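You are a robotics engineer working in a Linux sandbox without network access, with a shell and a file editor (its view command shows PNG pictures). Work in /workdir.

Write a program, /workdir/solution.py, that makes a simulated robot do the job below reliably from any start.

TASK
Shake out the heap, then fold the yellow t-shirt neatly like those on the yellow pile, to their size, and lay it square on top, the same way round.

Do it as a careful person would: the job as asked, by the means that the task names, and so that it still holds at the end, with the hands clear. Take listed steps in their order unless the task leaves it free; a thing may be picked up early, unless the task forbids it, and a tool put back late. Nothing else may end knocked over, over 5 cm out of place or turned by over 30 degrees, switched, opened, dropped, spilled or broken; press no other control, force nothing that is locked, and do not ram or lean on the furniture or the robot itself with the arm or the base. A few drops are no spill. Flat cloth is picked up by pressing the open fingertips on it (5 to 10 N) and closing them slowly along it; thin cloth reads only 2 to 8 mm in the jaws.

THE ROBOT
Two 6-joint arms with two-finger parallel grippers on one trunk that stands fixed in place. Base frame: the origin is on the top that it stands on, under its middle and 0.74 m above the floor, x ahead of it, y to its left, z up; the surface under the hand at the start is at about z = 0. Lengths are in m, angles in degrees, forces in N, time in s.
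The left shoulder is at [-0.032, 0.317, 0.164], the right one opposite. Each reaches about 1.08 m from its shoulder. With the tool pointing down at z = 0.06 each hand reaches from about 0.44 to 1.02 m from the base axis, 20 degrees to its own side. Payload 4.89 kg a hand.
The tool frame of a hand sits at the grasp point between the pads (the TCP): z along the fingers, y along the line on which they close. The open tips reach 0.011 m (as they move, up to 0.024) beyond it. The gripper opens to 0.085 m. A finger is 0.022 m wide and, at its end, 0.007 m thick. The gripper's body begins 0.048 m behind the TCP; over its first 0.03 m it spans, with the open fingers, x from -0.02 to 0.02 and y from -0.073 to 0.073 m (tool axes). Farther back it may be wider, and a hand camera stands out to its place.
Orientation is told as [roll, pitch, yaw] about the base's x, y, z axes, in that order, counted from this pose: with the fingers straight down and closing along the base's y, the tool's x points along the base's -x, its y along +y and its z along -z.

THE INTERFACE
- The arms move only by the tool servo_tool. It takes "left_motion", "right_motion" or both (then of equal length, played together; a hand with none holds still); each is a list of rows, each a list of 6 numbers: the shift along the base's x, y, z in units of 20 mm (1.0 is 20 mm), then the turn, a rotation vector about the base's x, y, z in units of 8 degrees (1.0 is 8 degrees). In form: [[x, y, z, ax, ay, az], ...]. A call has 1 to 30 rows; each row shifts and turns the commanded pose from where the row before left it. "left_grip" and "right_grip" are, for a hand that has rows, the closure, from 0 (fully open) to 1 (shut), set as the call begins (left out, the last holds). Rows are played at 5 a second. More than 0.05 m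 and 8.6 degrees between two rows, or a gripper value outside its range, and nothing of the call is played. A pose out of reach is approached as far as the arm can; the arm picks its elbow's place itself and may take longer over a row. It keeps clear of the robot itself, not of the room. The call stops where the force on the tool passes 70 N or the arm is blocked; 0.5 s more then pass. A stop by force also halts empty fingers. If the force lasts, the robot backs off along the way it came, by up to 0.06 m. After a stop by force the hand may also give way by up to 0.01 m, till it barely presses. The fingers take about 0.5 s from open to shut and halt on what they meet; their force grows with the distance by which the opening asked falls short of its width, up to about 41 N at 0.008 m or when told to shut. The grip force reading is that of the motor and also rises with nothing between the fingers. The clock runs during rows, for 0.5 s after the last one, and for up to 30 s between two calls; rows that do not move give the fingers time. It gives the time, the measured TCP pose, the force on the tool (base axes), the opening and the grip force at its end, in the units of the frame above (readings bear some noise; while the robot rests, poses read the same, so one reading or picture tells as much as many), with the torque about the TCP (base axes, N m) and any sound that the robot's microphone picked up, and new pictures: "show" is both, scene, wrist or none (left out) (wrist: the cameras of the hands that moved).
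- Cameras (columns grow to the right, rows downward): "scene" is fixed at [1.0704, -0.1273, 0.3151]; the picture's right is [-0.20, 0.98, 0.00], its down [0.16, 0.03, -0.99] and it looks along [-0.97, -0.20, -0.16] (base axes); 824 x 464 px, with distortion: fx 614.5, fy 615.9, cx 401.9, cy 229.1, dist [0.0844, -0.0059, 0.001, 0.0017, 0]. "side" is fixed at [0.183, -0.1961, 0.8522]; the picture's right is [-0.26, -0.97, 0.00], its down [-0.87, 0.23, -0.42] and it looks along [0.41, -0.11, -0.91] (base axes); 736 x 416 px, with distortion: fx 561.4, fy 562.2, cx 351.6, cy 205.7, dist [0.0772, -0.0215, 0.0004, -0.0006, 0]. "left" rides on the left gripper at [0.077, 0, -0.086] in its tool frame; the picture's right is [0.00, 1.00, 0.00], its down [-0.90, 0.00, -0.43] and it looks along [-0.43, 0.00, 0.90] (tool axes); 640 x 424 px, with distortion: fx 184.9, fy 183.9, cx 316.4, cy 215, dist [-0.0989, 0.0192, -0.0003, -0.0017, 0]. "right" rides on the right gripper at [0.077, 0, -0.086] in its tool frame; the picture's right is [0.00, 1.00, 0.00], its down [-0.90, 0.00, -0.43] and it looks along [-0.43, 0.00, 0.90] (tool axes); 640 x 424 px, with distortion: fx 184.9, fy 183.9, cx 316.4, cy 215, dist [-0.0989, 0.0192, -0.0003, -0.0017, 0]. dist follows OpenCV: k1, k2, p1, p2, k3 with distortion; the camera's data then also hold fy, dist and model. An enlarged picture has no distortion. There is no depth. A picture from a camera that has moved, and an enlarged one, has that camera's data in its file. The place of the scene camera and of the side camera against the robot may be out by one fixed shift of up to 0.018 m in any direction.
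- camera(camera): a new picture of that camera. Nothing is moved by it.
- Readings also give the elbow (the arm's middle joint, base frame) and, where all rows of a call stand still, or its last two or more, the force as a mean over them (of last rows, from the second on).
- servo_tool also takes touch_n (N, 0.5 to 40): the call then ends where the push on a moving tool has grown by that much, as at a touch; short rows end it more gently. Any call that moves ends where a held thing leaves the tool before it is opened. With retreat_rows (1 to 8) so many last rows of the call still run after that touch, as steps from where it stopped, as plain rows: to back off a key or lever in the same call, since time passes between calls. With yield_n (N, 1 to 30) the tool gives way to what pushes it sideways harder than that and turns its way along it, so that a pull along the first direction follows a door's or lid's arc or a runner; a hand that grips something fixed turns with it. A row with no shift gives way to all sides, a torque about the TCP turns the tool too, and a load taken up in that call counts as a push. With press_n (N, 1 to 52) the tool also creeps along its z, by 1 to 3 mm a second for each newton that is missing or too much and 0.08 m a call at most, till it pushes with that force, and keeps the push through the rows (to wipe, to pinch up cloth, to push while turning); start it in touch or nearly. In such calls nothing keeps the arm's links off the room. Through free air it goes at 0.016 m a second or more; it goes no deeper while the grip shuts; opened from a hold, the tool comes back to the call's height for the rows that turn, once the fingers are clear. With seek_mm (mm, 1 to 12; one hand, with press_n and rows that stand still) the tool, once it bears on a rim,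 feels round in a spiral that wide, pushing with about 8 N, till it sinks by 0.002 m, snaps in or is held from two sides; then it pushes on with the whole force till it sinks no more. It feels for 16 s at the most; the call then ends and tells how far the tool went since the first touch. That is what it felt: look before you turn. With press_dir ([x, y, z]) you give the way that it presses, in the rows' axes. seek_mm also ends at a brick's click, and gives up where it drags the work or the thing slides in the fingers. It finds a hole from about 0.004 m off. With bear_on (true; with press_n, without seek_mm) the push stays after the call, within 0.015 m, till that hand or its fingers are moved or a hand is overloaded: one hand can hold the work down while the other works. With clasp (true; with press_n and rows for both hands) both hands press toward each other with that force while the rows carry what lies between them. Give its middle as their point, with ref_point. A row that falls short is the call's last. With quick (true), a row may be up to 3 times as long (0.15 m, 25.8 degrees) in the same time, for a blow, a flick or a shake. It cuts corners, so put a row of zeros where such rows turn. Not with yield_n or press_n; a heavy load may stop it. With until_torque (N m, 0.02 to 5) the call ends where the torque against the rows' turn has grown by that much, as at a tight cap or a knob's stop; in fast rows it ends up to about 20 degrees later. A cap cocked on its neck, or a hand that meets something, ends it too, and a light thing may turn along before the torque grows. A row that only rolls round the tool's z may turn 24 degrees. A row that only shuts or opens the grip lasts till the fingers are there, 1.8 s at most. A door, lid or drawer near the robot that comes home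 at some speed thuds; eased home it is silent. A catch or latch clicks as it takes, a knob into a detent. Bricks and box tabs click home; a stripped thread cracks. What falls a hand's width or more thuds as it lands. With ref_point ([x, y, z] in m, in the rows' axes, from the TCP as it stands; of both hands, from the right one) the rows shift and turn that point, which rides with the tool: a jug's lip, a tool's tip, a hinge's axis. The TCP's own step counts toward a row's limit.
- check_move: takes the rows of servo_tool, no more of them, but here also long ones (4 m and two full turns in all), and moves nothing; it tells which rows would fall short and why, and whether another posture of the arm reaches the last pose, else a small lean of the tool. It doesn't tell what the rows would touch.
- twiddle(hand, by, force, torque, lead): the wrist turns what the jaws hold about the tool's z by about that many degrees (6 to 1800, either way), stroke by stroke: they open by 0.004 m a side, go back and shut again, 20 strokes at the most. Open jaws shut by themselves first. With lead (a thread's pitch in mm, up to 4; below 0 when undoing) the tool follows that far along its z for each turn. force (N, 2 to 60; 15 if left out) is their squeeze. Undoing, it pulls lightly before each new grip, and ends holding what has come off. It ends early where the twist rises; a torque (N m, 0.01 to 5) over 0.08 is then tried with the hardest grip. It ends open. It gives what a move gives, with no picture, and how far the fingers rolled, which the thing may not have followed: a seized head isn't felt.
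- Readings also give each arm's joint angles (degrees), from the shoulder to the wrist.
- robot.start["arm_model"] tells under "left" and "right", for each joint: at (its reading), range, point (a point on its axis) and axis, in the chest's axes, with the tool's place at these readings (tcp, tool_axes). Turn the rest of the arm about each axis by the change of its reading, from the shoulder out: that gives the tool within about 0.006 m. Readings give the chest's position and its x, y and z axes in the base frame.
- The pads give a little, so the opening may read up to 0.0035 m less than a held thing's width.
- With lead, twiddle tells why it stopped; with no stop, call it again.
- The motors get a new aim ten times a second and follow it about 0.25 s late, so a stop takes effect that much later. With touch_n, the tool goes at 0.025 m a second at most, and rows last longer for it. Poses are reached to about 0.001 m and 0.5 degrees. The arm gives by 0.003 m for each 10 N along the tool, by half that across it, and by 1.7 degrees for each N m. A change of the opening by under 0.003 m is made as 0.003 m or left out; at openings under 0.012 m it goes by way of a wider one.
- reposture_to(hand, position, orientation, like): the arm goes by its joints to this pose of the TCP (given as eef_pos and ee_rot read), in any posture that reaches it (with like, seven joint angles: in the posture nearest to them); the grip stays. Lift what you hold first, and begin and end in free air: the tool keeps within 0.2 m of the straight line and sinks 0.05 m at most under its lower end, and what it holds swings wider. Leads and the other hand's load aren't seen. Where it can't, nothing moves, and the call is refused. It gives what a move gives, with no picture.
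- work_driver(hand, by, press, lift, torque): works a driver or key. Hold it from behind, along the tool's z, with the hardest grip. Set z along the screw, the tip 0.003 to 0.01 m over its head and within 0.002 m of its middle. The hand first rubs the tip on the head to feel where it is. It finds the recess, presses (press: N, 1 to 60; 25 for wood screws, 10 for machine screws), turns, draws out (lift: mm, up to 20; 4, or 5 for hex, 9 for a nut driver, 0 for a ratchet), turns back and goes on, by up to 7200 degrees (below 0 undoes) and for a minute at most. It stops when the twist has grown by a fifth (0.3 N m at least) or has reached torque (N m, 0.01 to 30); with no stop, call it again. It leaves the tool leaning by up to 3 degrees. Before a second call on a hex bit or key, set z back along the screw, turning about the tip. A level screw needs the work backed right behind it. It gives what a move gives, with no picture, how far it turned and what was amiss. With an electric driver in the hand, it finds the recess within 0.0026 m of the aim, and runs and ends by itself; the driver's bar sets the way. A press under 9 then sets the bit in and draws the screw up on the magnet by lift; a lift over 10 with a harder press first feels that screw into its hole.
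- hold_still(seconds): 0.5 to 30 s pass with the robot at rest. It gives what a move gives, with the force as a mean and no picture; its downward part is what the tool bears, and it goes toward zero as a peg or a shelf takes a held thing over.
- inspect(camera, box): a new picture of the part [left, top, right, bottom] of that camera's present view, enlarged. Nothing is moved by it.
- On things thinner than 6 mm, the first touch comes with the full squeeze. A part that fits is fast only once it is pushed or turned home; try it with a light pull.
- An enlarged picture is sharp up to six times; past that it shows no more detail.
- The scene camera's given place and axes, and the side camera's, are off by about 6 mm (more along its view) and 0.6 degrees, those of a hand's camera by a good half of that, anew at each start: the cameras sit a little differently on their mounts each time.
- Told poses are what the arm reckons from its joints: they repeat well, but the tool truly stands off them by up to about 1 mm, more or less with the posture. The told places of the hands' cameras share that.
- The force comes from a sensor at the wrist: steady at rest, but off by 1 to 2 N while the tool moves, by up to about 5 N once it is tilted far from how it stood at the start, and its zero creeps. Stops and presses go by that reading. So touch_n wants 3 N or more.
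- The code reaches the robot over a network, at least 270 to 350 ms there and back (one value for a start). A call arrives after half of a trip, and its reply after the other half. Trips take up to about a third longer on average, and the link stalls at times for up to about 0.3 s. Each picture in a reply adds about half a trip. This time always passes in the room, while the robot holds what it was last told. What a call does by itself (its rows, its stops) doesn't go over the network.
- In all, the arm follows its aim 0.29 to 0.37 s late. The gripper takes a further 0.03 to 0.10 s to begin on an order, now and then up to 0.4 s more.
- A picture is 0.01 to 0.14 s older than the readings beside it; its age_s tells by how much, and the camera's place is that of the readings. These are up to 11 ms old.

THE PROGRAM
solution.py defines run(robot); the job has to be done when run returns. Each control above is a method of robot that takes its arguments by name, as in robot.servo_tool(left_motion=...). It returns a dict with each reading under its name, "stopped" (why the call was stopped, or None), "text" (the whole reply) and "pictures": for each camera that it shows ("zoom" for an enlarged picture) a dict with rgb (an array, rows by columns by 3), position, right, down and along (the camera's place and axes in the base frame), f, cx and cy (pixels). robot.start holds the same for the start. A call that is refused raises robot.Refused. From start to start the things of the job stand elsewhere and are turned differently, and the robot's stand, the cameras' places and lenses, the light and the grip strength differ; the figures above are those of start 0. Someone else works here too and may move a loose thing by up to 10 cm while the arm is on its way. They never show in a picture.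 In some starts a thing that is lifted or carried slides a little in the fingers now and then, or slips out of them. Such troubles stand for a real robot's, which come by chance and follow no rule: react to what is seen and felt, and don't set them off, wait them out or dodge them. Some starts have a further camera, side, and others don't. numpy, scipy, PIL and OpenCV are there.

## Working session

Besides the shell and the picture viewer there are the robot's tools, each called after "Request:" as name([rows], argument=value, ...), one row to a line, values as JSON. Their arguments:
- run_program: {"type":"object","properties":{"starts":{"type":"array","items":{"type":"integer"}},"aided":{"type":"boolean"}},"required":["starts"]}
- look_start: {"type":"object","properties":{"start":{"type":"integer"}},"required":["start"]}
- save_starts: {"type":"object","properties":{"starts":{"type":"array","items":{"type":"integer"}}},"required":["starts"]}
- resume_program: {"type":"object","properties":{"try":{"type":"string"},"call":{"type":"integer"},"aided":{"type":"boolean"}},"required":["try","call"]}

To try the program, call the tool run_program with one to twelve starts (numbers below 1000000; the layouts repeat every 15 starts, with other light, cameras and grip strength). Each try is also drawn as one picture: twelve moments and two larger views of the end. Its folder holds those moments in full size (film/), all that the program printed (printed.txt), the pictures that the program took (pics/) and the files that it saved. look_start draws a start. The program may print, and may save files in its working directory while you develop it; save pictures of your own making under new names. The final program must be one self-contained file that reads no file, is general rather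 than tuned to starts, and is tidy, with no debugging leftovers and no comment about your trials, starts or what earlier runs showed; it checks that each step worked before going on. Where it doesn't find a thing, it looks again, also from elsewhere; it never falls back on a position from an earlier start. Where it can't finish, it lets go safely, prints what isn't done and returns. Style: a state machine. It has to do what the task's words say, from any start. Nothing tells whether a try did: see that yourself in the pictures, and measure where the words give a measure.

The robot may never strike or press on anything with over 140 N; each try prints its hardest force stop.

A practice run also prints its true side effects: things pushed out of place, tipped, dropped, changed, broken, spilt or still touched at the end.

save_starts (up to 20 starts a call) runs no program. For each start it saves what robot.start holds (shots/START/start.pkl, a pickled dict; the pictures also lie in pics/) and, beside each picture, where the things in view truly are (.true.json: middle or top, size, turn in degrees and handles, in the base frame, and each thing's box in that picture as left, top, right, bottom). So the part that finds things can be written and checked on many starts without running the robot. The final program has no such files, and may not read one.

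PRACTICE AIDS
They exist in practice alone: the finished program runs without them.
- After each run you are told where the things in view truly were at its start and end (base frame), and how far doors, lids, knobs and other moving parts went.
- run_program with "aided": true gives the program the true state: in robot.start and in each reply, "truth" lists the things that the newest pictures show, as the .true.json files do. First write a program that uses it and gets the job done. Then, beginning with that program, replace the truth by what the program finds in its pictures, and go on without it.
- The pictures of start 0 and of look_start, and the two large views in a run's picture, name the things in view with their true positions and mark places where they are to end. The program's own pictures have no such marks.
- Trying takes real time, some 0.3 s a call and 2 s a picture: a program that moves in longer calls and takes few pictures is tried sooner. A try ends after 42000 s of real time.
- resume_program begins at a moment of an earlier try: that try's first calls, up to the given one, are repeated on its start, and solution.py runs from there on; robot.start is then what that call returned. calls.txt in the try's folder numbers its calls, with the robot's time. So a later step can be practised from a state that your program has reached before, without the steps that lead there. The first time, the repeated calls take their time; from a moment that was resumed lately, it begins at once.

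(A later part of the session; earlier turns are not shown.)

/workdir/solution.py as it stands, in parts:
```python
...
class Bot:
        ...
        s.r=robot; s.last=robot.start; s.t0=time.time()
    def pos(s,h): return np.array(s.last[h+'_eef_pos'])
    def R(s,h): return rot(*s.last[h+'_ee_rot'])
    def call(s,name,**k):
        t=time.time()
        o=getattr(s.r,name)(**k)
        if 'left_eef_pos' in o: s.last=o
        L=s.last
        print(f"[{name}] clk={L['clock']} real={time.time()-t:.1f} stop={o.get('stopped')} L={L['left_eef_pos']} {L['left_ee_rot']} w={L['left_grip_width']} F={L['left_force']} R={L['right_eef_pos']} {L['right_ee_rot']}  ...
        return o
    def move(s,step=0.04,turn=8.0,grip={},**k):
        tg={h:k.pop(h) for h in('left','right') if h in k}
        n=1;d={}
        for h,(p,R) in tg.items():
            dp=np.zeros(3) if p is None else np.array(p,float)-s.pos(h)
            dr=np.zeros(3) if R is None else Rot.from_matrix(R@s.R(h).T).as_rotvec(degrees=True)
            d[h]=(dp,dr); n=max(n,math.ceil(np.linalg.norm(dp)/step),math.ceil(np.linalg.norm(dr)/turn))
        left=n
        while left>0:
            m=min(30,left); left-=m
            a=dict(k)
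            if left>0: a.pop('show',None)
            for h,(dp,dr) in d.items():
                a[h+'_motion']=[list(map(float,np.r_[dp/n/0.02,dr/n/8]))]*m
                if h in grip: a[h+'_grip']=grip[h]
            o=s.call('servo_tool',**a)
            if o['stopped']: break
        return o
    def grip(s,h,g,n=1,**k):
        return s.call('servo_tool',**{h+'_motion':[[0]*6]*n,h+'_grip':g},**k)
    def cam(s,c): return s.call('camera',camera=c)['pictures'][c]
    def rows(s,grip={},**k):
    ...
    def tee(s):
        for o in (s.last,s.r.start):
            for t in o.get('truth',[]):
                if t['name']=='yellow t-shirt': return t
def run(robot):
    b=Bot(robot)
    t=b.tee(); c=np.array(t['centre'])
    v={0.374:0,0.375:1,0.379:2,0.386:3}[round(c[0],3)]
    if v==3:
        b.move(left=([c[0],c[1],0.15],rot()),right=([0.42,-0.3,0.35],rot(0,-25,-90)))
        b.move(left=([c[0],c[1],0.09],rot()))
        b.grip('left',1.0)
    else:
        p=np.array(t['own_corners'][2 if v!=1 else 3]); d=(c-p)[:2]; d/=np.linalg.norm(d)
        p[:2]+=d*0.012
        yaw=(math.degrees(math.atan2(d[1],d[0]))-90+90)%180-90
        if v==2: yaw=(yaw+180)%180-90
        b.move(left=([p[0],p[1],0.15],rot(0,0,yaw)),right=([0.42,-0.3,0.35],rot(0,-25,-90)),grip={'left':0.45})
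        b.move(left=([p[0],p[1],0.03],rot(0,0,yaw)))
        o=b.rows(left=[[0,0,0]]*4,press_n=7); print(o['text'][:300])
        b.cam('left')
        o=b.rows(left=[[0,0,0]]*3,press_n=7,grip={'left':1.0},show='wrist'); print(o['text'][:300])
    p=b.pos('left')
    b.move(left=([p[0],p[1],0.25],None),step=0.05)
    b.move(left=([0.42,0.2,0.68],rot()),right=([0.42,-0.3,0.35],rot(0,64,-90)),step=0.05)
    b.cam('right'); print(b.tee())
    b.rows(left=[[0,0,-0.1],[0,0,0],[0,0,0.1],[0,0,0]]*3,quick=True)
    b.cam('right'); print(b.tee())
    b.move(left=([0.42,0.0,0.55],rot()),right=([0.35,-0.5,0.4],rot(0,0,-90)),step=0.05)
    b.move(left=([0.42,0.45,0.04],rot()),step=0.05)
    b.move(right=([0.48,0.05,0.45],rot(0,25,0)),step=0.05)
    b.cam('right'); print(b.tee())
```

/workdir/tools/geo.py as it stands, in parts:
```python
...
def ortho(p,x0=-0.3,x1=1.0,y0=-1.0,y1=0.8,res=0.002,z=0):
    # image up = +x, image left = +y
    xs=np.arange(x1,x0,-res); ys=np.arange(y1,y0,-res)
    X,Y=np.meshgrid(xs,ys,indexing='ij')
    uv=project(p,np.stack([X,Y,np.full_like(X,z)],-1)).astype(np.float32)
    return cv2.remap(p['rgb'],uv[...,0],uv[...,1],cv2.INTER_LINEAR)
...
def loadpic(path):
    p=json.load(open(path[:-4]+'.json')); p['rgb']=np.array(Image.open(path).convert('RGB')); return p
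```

View /workdir/view/o.png

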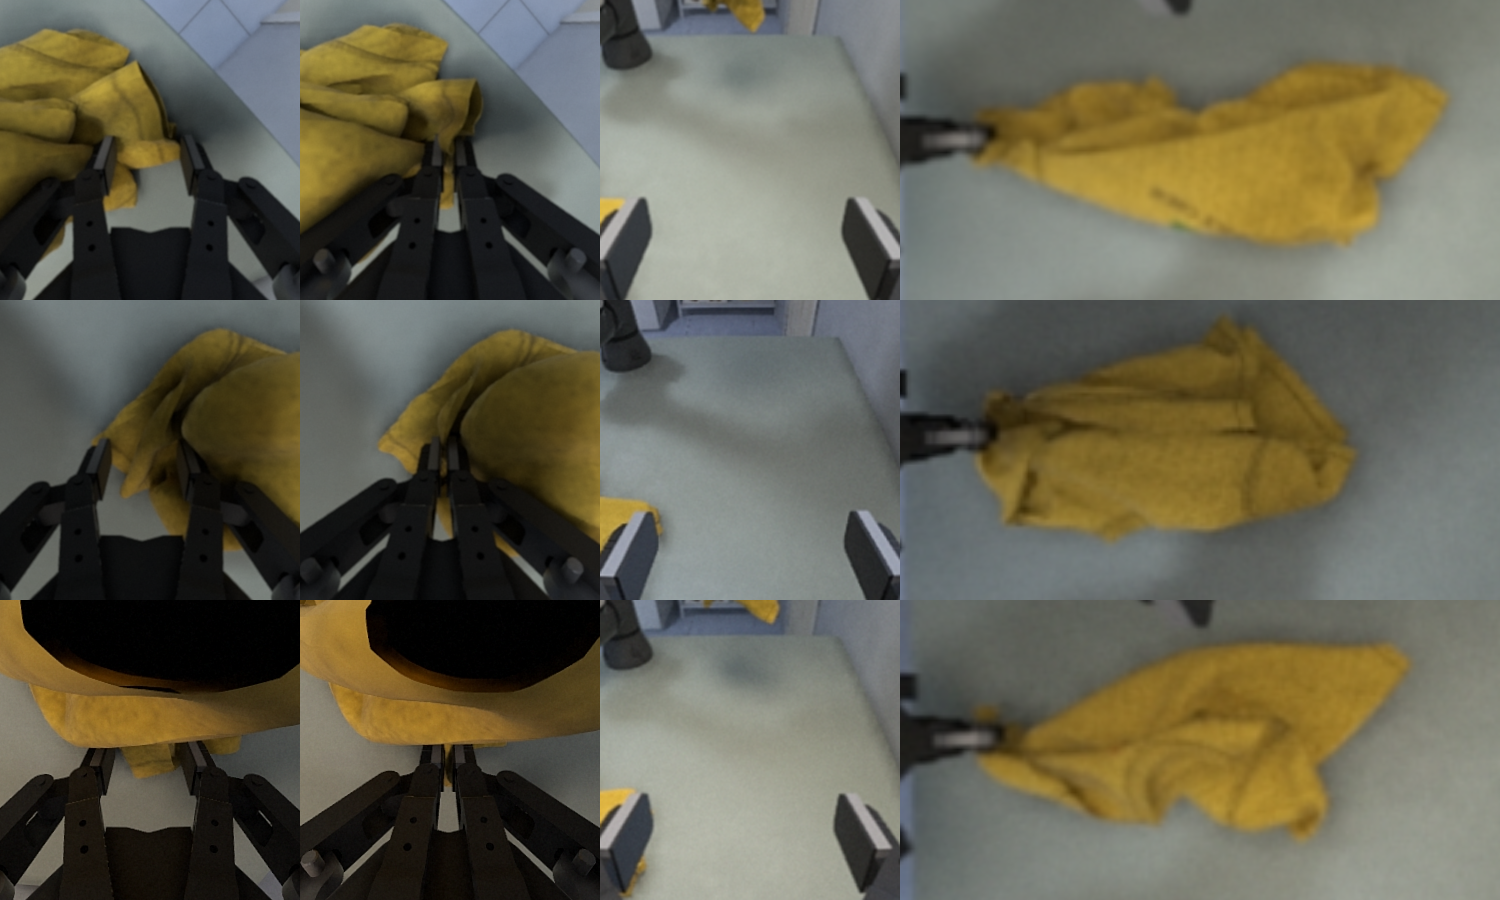

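```bash
cd /workdir; cat > src/base1.py <<'E'
import time, math, json
import numpy as np, cv2
from scipy.spatial.transform import Rotation as Rot
R0=np.diag([-1.,1.,-1.])
def rot(roll=0,pitch=0,yaw=0): return Rot.from_euler('xyz',[roll,pitch,yaw],degrees=True).as_matrix()@R0
LOG=open('log.txt','w')
def log(*a): print(*a,file=LOG,flush=True)
def tipz(w): return float(np.interp(w,[0,0.02,0.047,0.065,0.085],[0.024,0.0238,0.021,0.0175,0.011]))
class Bot:
    def __init__(s,robot):
        s.r=robot; s.last=robot.start; s.n=0; s.truth=None; s.note(robot.start)
    def note(s,o):
        for t in o.get('truth',[]) or []:
            if t['name']=='yellow t-shirt': s.truth=t
    def pos(s,h): return np.array(s.last[h+'_eef_pos'])
    def R(s,h): return rot(*s.last[h+'_ee_rot'])
    def call(s,name,**k):
        o=getattr(s.r,name)(**k); s.n+=1; s.note(o)
        if 'left_eef_pos' in o: s.last=o
        L=s.last
        f=lambda h:f"{h[0]}={np.round(L[h+'_eef_pos'],3).tolist()} {np.round(L[h+'_ee_rot']).astype(int).tolist()} w={L[h+'_grip_width']} F={L[h+'_force']}"
        log(f"#{s.n} {name[:5]} t={L['clock']} {o.get('stopped') or ''} {f('left')} {f('right')}".replace(', ',','))
        return o
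    def path(s,step=0.048,turn=8.3,grip={},**k):
        tg={h:k.pop(h) for h in('left','right') if h in k}
        cur={h:(s.pos(h),s.R(h)) for h in tg}; rows={h:[] for h in tg}
        for i in range(max(map(len,tg.values()))):
            n=1;d={}
            for h in tg:
                w=tg[h][i] if i<len(tg[h]) else None
                p,R=(None,None) if w is None else (w if isinstance(w,tuple) else (w,None))
                p=cur[h][0] if p is None else np.array(p,float); R=cur[h][1] if R is None else R
                d[h]=(p-cur[h][0],Rot.from_matrix(R@cur[h][1].T).as_rotvec(degrees=True)); cur[h]=(p,R)
                st=step[i] if isinstance(step,list) else step
                n=max(n,math.ceil(np.linalg.norm(d[h][0])/st),math.ceil(np.linalg.norm(d[h][1])/turn))
            for h in tg: rows[h]+=[list(map(float,np.r_[d[h][0]/n/0.02,d[h][1]/n/8]))]*n
        N=len(rows[h])
        for j in range(0,N,30):
            a=dict(k)
            if j+30<N: a.pop('show',None)
            for h in tg:
                a[h+'_motion']=rows[h][j:j+30]
                if h in grip: a[h+'_grip']=grip[h]
            o=s.call('servo_tool',**a)
            if o['stopped']: break
        return o
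    def rows(s,grip={},**k):
        a={}
        for h in('left','right'):
            if h in k:
                a[h+'_motion']=[[float(v) for v in (list(np.array(r[:3])/0.02)+(list(np.array(r[3:])/8) if len(r)>3 else [0,0,0]))] for r in k.pop(h)]
                if h in grip: a[h+'_grip']=grip[h]
        return s.call('servo_tool',**a,**k)
    def cam(s,c):
        p=s.call('camera',camera=c)['pictures'][c]; s.show(); return p
    def zoom(s,c,box):
        p=s.call('inspect',camera=c,box=box)['pictures']['zoom']; s.show(); return p
    def show(s):
        if s.truth: log('   TRUTH',{k:s.truth[k] for k in('own_corners','neck','lies_open','top_z') if k in s.truth})
    def pinch(s,w=0.047,via={},press=False,**t):
        g=1-w/0.085
        s.path(grip={h:g for h in t},**{h:via.get(h,[])+[([p[0],p[1],0.10],R),([p[0],p[1],tipz(w)+0.004],R)] for h,(p,R) in t.items()})
        if press:
            s.rows(press_n=7,**{h:[[0,0,0]]*2 for h in t})
            s.rows(press_n=7,grip={h:1. for h in t},**{h:[[0,0,0]]*2 for h in t})
        else:
            s.path(**{h:[[p[0],p[1],tipz(w)+0.0005]] for h,(p,R) in t.items()})
            s.rows(grip={h:1. for h in t},**{h:[[0,0,0.0007]]*3 for h in t})
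def yawof(d,near=0):
    a=math.degrees(math.atan2(d[1],d[0]))-90
    return (a-near+90)%180-90+near
E
cat > src/e3.py <<'E'
def run(robot):
    b=Bot(robot)
    t=b.truth; c=np.array(t['centre'])
    v={0.374:0,0.375:1,0.379:2,0.386:3,0.39:4,0.409:5}[round(c[0],3)]
    p=np.array(t['own_corners'][2]); d=(c-p)[:2]; d/=np.linalg.norm(d); p[:2]+=d*0.012
    b.path(right=[([0.42,-0.3,0.35],rot())],left=[([p[0],p[1],0.2],rot(0,0,yawof(d)))])
    b.pinch(left=(p,rot(0,0,yawof(d))))
    b.path(left=[[p[0],p[1],0.2],([0.42,0.1,0.52],rot())])
    b.rows(left=[[0,0,-0.06],[0,0,0],[0,0,0.06],[0,0,0]]*2 if v%2 else [[0,0.1,0],[0,-0.1,0]]*3,quick=True)
    b.path(left=[[0.42,-0.05,0.44],[0.42,0.36,0.04]],right=[([0.42,-0.4,0.35],rot()),([0.45,-0.05,0.33],rot(0,25,0))])
    b.cam('right'); t=b.truth
    k=3 if v in(0,1,4) else 0
    q=np.array(t['own_corners'][k]); d=(np.array(t['centre'])-q)[:2]; d/=np.linalg.norm(d); q[:2]+=d*0.012
    b.pinch(right=(q,rot(0,0,yawof(d))))
    b.path(left=[[0.45,0.3,0.2],([0.5,0.29,0.45],rot())],right=[[q[0],q[1],0.2],([0.5,-0.09,0.45],rot())])
    for i in range(5):
        b.rows(left=[[0,0.008,0],[0,0,0],[0,0,0]],right=[[0,-0.008,0],[0,0,0],[0,0,0]])
        if b.last['right_force'][1]-b.last['left_force'][1]>5: break
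    b.cam('scene')
    sh=[[0.1,0,0],[-0.1,0,0]]*2
    b.rows(left=sh,right=sh,quick=True)
    yl,yr=b.pos('left')[1]-0.005,b.pos('right')[1]+0.005
    b.path(left=[[0.64,yl,0.40],[0.64,yl,0.33],[0.28,yl,0.03]],right=[[0.64,yr,0.40],[0.64,yr,0.33],[0.28,yr,0.03]])
    b.rows(left=[[0,0,0]]*2+[[0,0,0.04]]*3,right=[[0,0,0]]*2+[[0,0,0.04]]*3,grip={'left':0.5,'right':0.5})
    b.path(left=[([0.35,0.45,0.3],rot())],right=[([0.48,0.1,0.40],rot(0,25,0))],grip={'right':0})
    b.cam('right'); b.zoom('right',[170,110,470,310])
E
cat src/base1.py src/e3.py > solution.py
```

```text
(no output)
```

Request:
run_program(starts=[9,10,11,12,13,5], aided=true)

```text
start 9: the program ran to its end; ended at 49 s after 20 calls; force stops 0; side effects: none; picture: runs/006_start9/film.png
truly, at the start (base frame, m): yellow t-shirt middle [0.374, 0.415, 0.032], its own corners (two of the hem, then the upper outer ends) [[0.399, 0.339, 0.001], [0.373, 0.407, 0.001], [0.456, 0.488, 0.001], [0.314, 0.341, 0.001]], the middle of its top edge [0.374, 0.502, 0.005], 21% lying open
truly, at the end (base frame, m): yellow t-shirt middle [0.331, 0.025, 0.012], its own corners (two of the hem, then the upper outer ends) [[0.454, -0.08, 0.007], [0.469, 0.061, 0.009], [0.171, 0.201, 0.008], [0.438, -0.071, 0.001]], the middle of its top edge [0.395, 0.123, 0.002], 44% lying open

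start 10: the program ran to its end; ended at 51 s after 24 calls; force stops 0; side effects: none; picture: runs/006_start10/film.png
truly, at the start (base frame, m): yellow t-shirt middle [0.375, 0.391, 0.032], its own corners (two of the hem, then the upper outer ends) [[0.36, 0.313, 0.001], [0.37, 0.385, 0.001], [0.483, 0.415, 0.001], [0.287, 0.357, 0.001]], the middle of its top edge [0.418, 0.467, 0.005], 21% lying open
truly, at the end (base frame, m): yellow t-shirt middle [0.433, 0.328, 0.025], its own corners (two of the hem, then the upper outer ends) [[0.355, 0.264, 0.002], [0.537, 0.291, 0.006], [0.283, 0.323, 0.019], [0.473, 0.353, 0.006]], the middle of its top edge [0.488, 0.304, 0.059], 24% lying open

start 11: the program ran to its end; ended at 52 s after 24 calls; force stops 0; side effects: none; picture: runs/006_start11/film.png
truly, at the start (base frame, m): yellow t-shirt middle [0.379, 0.36, 0.032], its own corners (two of the hem, then the upper outer ends) [[0.352, 0.286, 0.001], [0.373, 0.356, 0.001], [0.489, 0.367, 0.001], [0.286, 0.34, 0.001]], the middle of its top edge [0.433, 0.429, 0.005], 21% lying open
truly, at the end (base frame, m): yellow t-shirt middle [0.362, 0.121, 0.005], its own corners (two of the hem, then the upper outer ends) [[0.278, -0.128, 0.013], [0.452, 0.096, 0.014], [0.261, 0.347, 0.021], [0.557, 0.001, 0.005]], the middle of its top edge [0.479, 0.249, 0.002], 68% lying open

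start 12: the program ran to its end; ended at 54 s after 24 calls; force stops 0; side effects: none; picture: runs/006_start12/film.png
truly, at the start (base frame, m): yellow t-shirt middle [0.386, 0.359, 0.032], its own corners (two of the hem, then the upper outer ends) [[0.389, 0.28, 0.001], [0.382, 0.352, 0.001], [0.485, 0.407, 0.001], [0.308, 0.306, 0.001]], the middle of its top edge [0.41, 0.443, 0.005], 21% lying open
truly, at the end (base frame, m): yellow t-shirt middle [0.426, 0.327, 0.027], its own corners (two of the hem, then the upper outer ends) [[0.398, 0.364, 0.004], [0.507, 0.286, 0.002], [0.276, 0.321, 0.022], [0.395, 0.292, 0.001]], the middle of its top edge [0.5, 0.286, 0.051], 19% lying open

start 13: the program ran to its end; ended at 46 s after 20 calls; force stops 0; side effects: none; picture: runs/006_start13/film.png
truly, at the start (base frame, m): yellow t-shirt middle [0.39, 0.416, 0.032], its own corners (two of the hem, then the upper outer ends) [[0.405, 0.338, 0.001], [0.388, 0.409, 0.001], [0.482, 0.477, 0.001], [0.321, 0.351, 0.001]], the middle of its top edge [0.402, 0.502, 0.005], 20% lying open
truly, at the end (base frame, m): yellow t-shirt middle [0.367, 0.109, 0.014], its own corners (two of the hem, then the upper outer ends) [[0.475, -0.074, 0.02], [0.507, 0.106, 0.005], [0.245, 0.261, 0.008], [0.319, -0.063, 0.001]], the middle of its top edge [0.383, 0.148, 0.002], 50% lying open

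start 5: the program ran to its end; ended at 43 s after 20 calls; force stops 0; side effects: none; picture: runs/006_start5/film.png
truly, at the start (base frame, m): yellow t-shirt middle [0.409, 0.423, 0.032], its own corners (two of the hem, then the upper outer ends) [[0.413, 0.344, 0.001], [0.405, 0.416, 0.001], [0.507, 0.473, 0.001], [0.332, 0.368, 0.001]], the middle of its top edge [0.431, 0.507, 0.005], 21% lying open
truly, at the end (base frame, m): yellow t-shirt middle [0.357, 0.054, 0.006], its own corners (two of the hem, then the upper outer ends) [[0.313, -0.172, 0.03], [0.404, -0.005, 0.008], [0.252, 0.291, 0.013], [0.56, -0.053, 0.006]], the middle of its top edge [0.478, 0.194, 0.006], 68% lying open
```

```bash
cd /workdir; ls runs/006_start9 runs/006_start9/pics; cat runs/006_start9/log.txt
```

```text
runs/006_start9:
calls.txt
film
film.png
log.txt
pics
printed.txt
solution.py

runs/006_start9/pics:
000_left.json
000_left.png
000_right.json
000_right.png
000_scene.json
000_scene.png
000_side.json
000_side.png
011_right.json
011_right.png
019_scene.json
019_scene.png
026_right.json
026_right.png
027_zoom.json
027_zoom.png
#1 servo t=2.5  l=[0.447,0.479,0.2] [0,0,-48] w=0.0853 F=[0.3,0.7,-0.3] r=[0.419,-0.3,0.35] [0,0,0] w=0.0853 F=[0.0,0.9,-0.1]
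#2 servo t=4.4  l=[0.447,0.481,0.026] [0,0,-49] w=0.0476 F=[-0.3,0.1,2.7] r=[0.42,-0.3,0.349] [0,0,0] w=0.0853 F=[-0.1,0.4,0.3]
#3 servo t=5.6  l=[0.447,0.48,0.024] [0,0,-49] w=0.0479 F=[-1.9,0.4,11.8] r=[0.42,-0.3,0.349] [0,0,0] w=0.0853 F=[0.0,0.5,0.2]
#4 servo t=8.8  l=[0.448,0.48,0.028] [0,0,-48] w=0.0041 F=[0.6,-0.2,5.9] r=[0.42,-0.3,0.35] [0,0,0] w=0.0853 F=[-0.3,0.7,0.4]
#5 servo t=12.7  l=[0.419,0.101,0.515] [0,0,0] w=0.0041 F=[-0.6,0.9,-0.1] r=[0.42,-0.3,0.349] [0,0,0] w=0.0853 F=[0.1,0.5,-0.1]
#6 servo t=14.9  l=[0.419,0.101,0.515] [0,0,0] w=0.0041 F=[0.4,0.2,-0.4] r=[0.419,-0.3,0.35] [0,0,0] w=0.0853 F=[-0.1,0.6,-0.1]
#7 servo t=19.2  l=[0.42,0.361,0.041] [0,0,0] w=0.0041 F=[0.3,-0.4,1.1] r=[0.45,-0.049,0.33] [0,25,0] w=0.0853 F=[0.2,0.2,-1.0]
#8 camer t=19.2  l=[0.42,0.361,0.041] [0,0,0] w=0.0041 F=[0.3,-0.4,1.1] r=[0.45,-0.049,0.33] [0,25,0] w=0.0853 F=[0.2,0.2,-1.0]
   TRUTH {'own_corners': [[0.444, 0.025, 0.002], [0.373, 0.105, 0.007], [0.422, 0.361, 0.022], [0.353, 0.087, 0.001]], 'neck': [0.447, 0.183, 0.002], 'lies_open': 0.32, 'top_z': 0.048}
#9 servo t=22.3  l=[0.42,0.36,0.041] [0,0,0] w=0.0041 F=[-0.4,-0.4,1.1] r=[0.359,0.098,0.032] [0,0,-30] w=0.0483 F=[-1.5,-3.3,16.6]
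#10 servo t=24.1  l=[0.42,0.36,0.041] [0,0,0] w=0.0041 F=[0.1,-0.3,1.2] r=[0.361,0.1,0.027] [2,0,-30] w=0.05 F=[0.0,1.6,27.9]
#11 servo t=30.4  l=[0.42,0.36,0.041] [0,0,0] w=0.0041 F=[-0.6,-1.0,1.2] r=[0.362,0.102,0.031] [2,0,-30] w=0.0048 F=[2.9,7.3,31.6]
#12 servo t=34.4  l=[0.498,0.281,0.45] [-2,0,0] w=0.0051 F=[-0.7,-30.2,-1.0] r=[0.496,-0.087,0.437] [1,0,0] w=0.0041 F=[0.4,31.3,0.5]
#13 servo t=36.0  l=[0.498,0.286,0.45] [-2,0,0] w=0.0061 F=[-1.0,-38.7,-0.5] r=[0.496,-0.093,0.437] [1,0,0] w=0.0054 F=[0.6,39.0,0.8]
#14 camer t=36.0  l=[0.498,0.286,0.45] [-2,0,0] w=0.0061 F=[-1.0,-38.7,-0.5] r=[0.496,-0.093,0.437] [1,0,0] w=0.0054 F=[0.6,39.0,0.8]
   TRUTH {'own_corners': [[0.511, -0.06, 0.231], [0.51, 0.055, 0.243], [0.499, 0.287, 0.431], [0.462, -0.052, 0.191]], 'neck': [0.478, 0.117, 0.293], 'lies_open': 0.18, 'top_z': 0.446}
#15 servo t=38.3  l=[0.498,0.286,0.449] [-3,0,0] w=0.0061 F=[-1.3,-38.0,-2.0] r=[0.496,-0.093,0.437] [1,0,0] w=0.0054 F=[0.8,39.1,1.1]
#16 servo t=42.5  l=[0.282,0.284,0.03] [-2,0,0] w=0.0051 F=[0.1,-32.3,0.7] r=[0.283,-0.088,0.031] [1,0,0] w=0.0044 F=[1.5,33.1,2.3]
#17 servo t=45.2  l=[0.283,0.279,0.031] [-4,0,1] w=0.0432 F=[-0.5,-0.1,0.9] r=[0.284,-0.082,0.034] [2,0,-1] w=0.0425 F=[-0.2,0.5,-0.1]
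#18 servo t=48.1  l=[0.349,0.463,0.298] [0,0,0] w=0.0432 F=[-0.6,0.9,-0.2] r=[0.476,0.085,0.394] [0,25,0] w=0.0853 F=[-0.2,0.1,-1.3]
#19 camer t=48.1  l=[0.349,0.463,0.298] [0,0,0] w=0.0432 F=[-0.6,0.9,-0.2] r=[0.476,0.085,0.394] [0,25,0] w=0.0853 F=[-0.2,0.1,-1.3]
   TRUTH {'own_corners': [[0.454, -0.08, 0.007], [0.469, 0.061, 0.009], [0.171, 0.201, 0.008], [0.438, -0.071, 0.001]], 'neck': [0.395, 0.123, 0.002], 'lies_open': 0.44, 'top_z': 0.035}
#20 inspe t=48.1  l=[0.349,0.463,0.298] [0,0,0] w=0.0432 F=[-0.6,0.9,-0.2] r=[0.476,0.085,0.394] [0,25,0] w=0.0853 F=[-0.2,0.1,-1.3]
   TRUTH {'own_corners': [[0.454, -0.08, 0.007], [0.469, 0.061, 0.009], [0.171, 0.201, 0.008], [0.438, -0.071, 0.001]], 'neck': [0.395, 0.123, 0.002], 'lies_open': 0.44, 'top_z': 0.035}
```

```bash
cd /workdir; cat > tools/m3.py <<'E'
import sys,glob;sys.path.insert(0,'tools')
from geo import *
ims=[]
for d in sys.argv[1:]:
    f=sorted(glob.glob(f'runs/{d}/pics/*_zoom.png'))[-1]
    im=ortho(loadpic(f),0.15,0.7,-0.22,0.45,0.0012).copy(); cv2.putText(im,d,(5,20),0,.6,(255,0,0),2); ims.append(im)
while len(ims)%3: ims.append(ims[0]*0)
Image.fromarray(np.vstack([np.hstack(ims[i:i+3]) for i in range(0,len(ims),3)])).save('view/o.png')
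E
python3 tools/m3.py 006_start{9,13,11,5,10,12}; sed -n 9,16p runs/006_start10/log.txt; sed -n 9,17p runs/006_start11/log.txt;  sed -n 9,17p runs/006_start5/log.txt
```

```text
   TRUTH {'own_corners': [[0.451, -0.006, 0.002], [0.387, 0.09, 0.019], [0.419, 0.361, 0.014], [0.386, 0.101, 0.001]], 'neck': [0.497, 0.157, 0.002], 'lies_open': 0.41, 'top_z': 0.046}
#9 servo t=22.6  l=[0.42,0.36,0.04] [0,0,0] w=0.0032 F=[-0.7,-0.5,0.2] r=[0.39,0.112,0.03] [0,0,-17] w=0.0481 F=[-0.9,-1.7,11.7]
#10 servo t=24.4  l=[0.42,0.36,0.04] [0,0,0] w=0.0032 F=[-0.4,-0.3,0.1] r=[0.391,0.113,0.028] [0,-1,-17] w=0.0504 F=[-2.6,-3.3,25.7]
#11 servo t=27.4  l=[0.42,0.36,0.04] [0,0,0] w=0.0032 F=[-0.5,-0.6,0.3] r=[0.392,0.114,0.032] [1,-1,-17] w=0.0036 F=[-1.3,-0.6,30.4]
#12 servo t=30.7  l=[0.499,0.278,0.45] [-2,0,0] w=0.004 F=[-0.4,-40.4,-2.8] r=[0.496,-0.082,0.438] [2,1,0] w=0.0048 F=[-0.1,40.7,0.6]
#13 servo t=32.1 stopped in row 3 (right hand): the held thing left the tool; the commanded pose is now the measured one l=[0.499,0.298,0.45] [0,0,0] w=0.0032 F=[-0.6,-0.4,-0.1] r=[0.497,-0.101,0.436] [0,1,0] w=0.0 F=[0.6,-0.2,0.0]
#14 servo t=33.7  l=[0.499,0.306,0.45] [0,0,0] w=0.0032 F=[-0.3,-0.3,-0.3] r=[0.497,-0.108,0.436] [0,1,0] w=0.0 F=[-0.6,-1.1,-0.8]
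#15 servo t=35.3  l=[0.5,0.314,0.45] [0,0,0] w=0.0032 F=[-0.1,-0.9,-0.1] r=[0.498,-0.117,0.436] [0,1,0] w=0.0 F=[0.4,-0.5,0.0]
   TRUTH {'own_corners': [[0.462, -0.081, 0.002], [0.409, 0.08, 0.027], [0.42, 0.361, 0.021], [0.36, 0.052, 0.001]], 'neck': [0.435, 0.185, 0.002], 'lies_open': 0.36, 'top_z': 0.048}
#9 servo t=25.3  l=[0.42,0.36,0.04] [0,0,0] w=0.004 F=[-0.7,-0.4,0.1] r=[0.458,-0.07,0.025] [0,0,15] w=0.0472 F=[-0.2,0.2,0.0]
#10 servo t=26.4  l=[0.42,0.36,0.04] [0,0,0] w=0.004 F=[-0.6,-0.3,0.3] r=[0.459,-0.068,0.023] [0,0,15] w=0.0476 F=[-1.3,-0.8,5.6]
#11 servo t=28.5  l=[0.42,0.36,0.04] [0,0,0] w=0.004 F=[-0.4,-0.8,-0.3] r=[0.46,-0.068,0.026] [0,0,15] w=0.0024 F=[0.0,0.3,6.7]
#12 servo t=31.6  l=[0.5,0.29,0.45] [0,0,0] w=0.004 F=[-0.1,-0.2,-1.0] r=[0.499,-0.091,0.447] [0,0,0] w=0.0024 F=[-0.3,0.1,-0.6]
#13 servo t=33.1  l=[0.5,0.297,0.45] [0,0,0] w=0.004 F=[0.5,-0.4,-0.8] r=[0.499,-0.099,0.448] [0,0,0] w=0.0024 F=[-0.2,0.6,-0.8]
#14 servo t=34.6  l=[0.5,0.306,0.45] [0,0,0] w=0.004 F=[0.3,-0.5,-0.5] r=[0.499,-0.107,0.448] [0,0,0] w=0.0024 F=[-0.9,0.1,-0.1]
#15 servo t=36.1  l=[0.5,0.314,0.45] [0,0,0] w=0.004 F=[0.0,-0.5,-0.7] r=[0.499,-0.115,0.447] [0,0,0] w=0.0024 F=[-0.2,0.3,-0.5]
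#16 servo t=37.7  l=[0.5,0.322,0.451] [0,0,0] w=0.004 F=[-0.1,-1.3,0.2] r=[0.499,-0.123,0.447] [0,0,0] w=0.0024 F=[-0.1,1.2,-0.4]
   TRUTH {'own_corners': [[0.439, 0.009, 0.002], [0.396, 0.085, 0.02], [0.421, 0.361, 0.02], [0.393, 0.099, 0.001]], 'neck': [0.479, 0.188, 0.002], 'lies_open': 0.4, 'top_z': 0.043}
#9 servo t=22.1  l=[0.42,0.36,0.04] [0,0,0] w=0.0036 F=[0.6,-0.4,0.9] r=[0.435,0.02,0.028] [0,0,18] w=0.0477 F=[-1.0,-0.7,8.0]
#10 servo t=23.1  l=[0.42,0.36,0.041] [0,0,0] w=0.0036 F=[0.6,-0.4,0.9] r=[0.435,0.021,0.027] [1,0,18] w=0.0485 F=[-4.1,-1.4,21.4]
#11 servo t=26.3  l=[0.42,0.36,0.041] [0,0,0] w=0.0036 F=[0.8,-1.0,0.7] r=[0.437,0.022,0.029] [1,-1,18] w=0.0032 F=[-2.1,5.2,21.4]
#12 servo t=29.1  l=[0.499,0.289,0.451] [0,0,0] w=0.0036 F=[0.0,-4.1,-0.4] r=[0.498,-0.092,0.442] [-1,0,0] w=0.0032 F=[-0.5,5.5,-1.0]
#13 servo t=30.6  l=[0.499,0.295,0.451] [0,0,0] w=0.0036 F=[0.0,-6.7,0.3] r=[0.499,-0.099,0.442] [0,0,0] w=0.0032 F=[-0.9,8.2,-0.1]
#14 camer t=30.6  l=[0.499,0.295,0.451] [0,0,0] w=0.0036 F=[0.0,-6.7,0.3] r=[0.499,-0.099,0.442] [0,0,0] w=0.0032 F=[-0.9,8.2,-0.1]
   TRUTH {'own_corners': [[0.519, -0.127, 0.346], [0.52, -0.007, 0.311], [0.501, 0.295, 0.431], [0.463, -0.022, 0.123]], 'neck': [0.487, 0.206, 0.223], 'lies_open': 0.18, 'top_z': 0.455}
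#15 servo t=32.9  l=[0.5,0.296,0.452] [0,0,0] w=0.0036 F=[1.3,-6.7,0.4] r=[0.499,-0.099,0.442] [0,0,0] w=0.0032 F=[-0.4,7.7,0.2]
```

View /workdir/view/o.png

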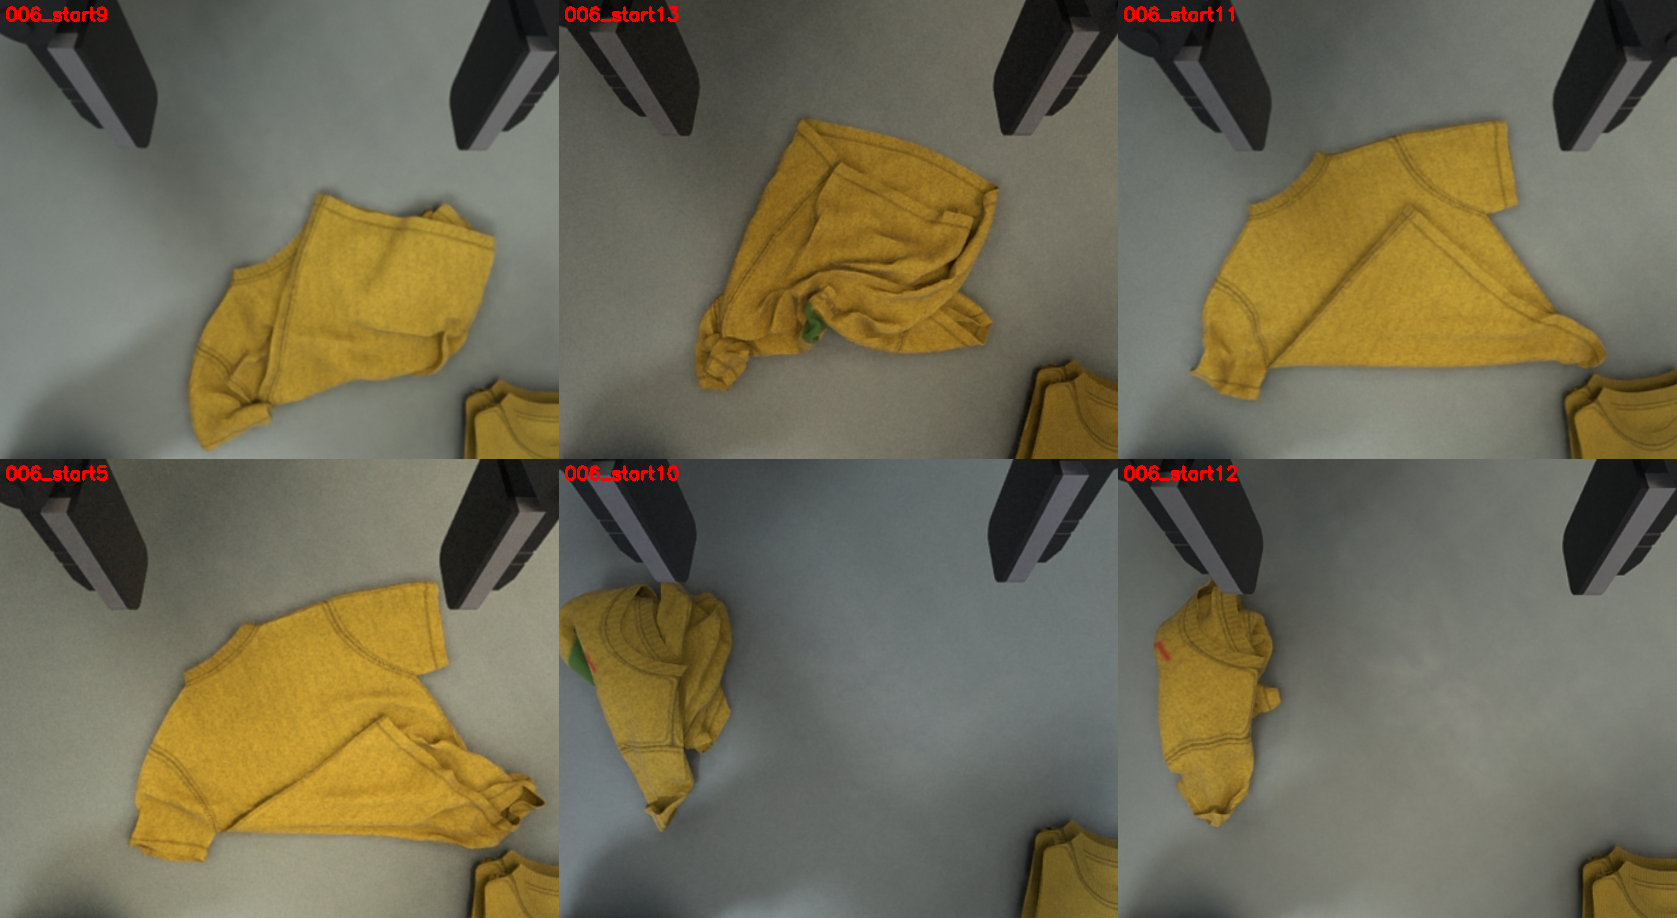

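```bash
cd /workdir; sed -n 9,14p runs/006_start12/log.txt
python3 - <<'E'
import sys;sys.path.insert(0,'tools')
from geo import *
import glob
f=sorted(glob.glob('runs/006_start11/pics/*_zoom.png'))[-1]
a=ortho(loadpic(f),0.2,0.62,-0.16,0.4,0.0007)
p=loadpic('shots/9/pics/000_side.png')
b=ortho(p,-0.05,0.37,-0.4,0.05,0.0007,z=0.042)
Image.fromarray(np.hstack([a,b[:a.shape[0]]])).save('view/o.png')
E
```

```text
   TRUTH {'own_corners': [[0.43, 0.037, 0.001], [0.439, 0.061, 0.015], [0.429, 0.361, 0.026], [0.385, 0.065, 0.001]], 'neck': [0.521, 0.163, 0.002], 'lies_open': 0.41, 'top_z': 0.056}
#9 servo t=26.3  l=[0.42,0.361,0.04] [0,0,0] w=0.0051 F=[-0.4,-0.2,-0.3] r=[0.427,0.049,0.029] [1,0,18] w=0.048 F=[-1.5,-0.9,9.1]
#10 servo t=28.1  l=[0.42,0.36,0.04] [0,0,0] w=0.0051 F=[-0.3,-0.3,0.0] r=[0.427,0.049,0.027] [0,0,18] w=0.0491 F=[-3.2,-0.5,22.9]
#11 servo t=30.6  l=[0.42,0.36,0.04] [0,0,0] w=0.0051 F=[-0.3,-1.1,-0.1] r=[0.428,0.05,0.03] [0,0,18] w=0.0094 F=[0.5,1.2,22.6]
#12 servo t=33.8  l=[0.499,0.285,0.45] [-1,0,0] w=0.0074 F=[0.6,-17.0,-0.9] r=[0.496,-0.089,0.442] [1,0,1] w=0.0097 F=[-0.9,16.9,-0.2]
#13 servo t=35.3 stopped in row 3 (right hand): the held thing left the tool; the commanded pose is now the measured one l=[0.5,0.298,0.45] [0,0,0] w=0.0031 F=[0.2,0.2,-0.7] r=[0.497,-0.101,0.439] [0,0,0] w=0.0 F=[0.2,-0.3,0.1]
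```

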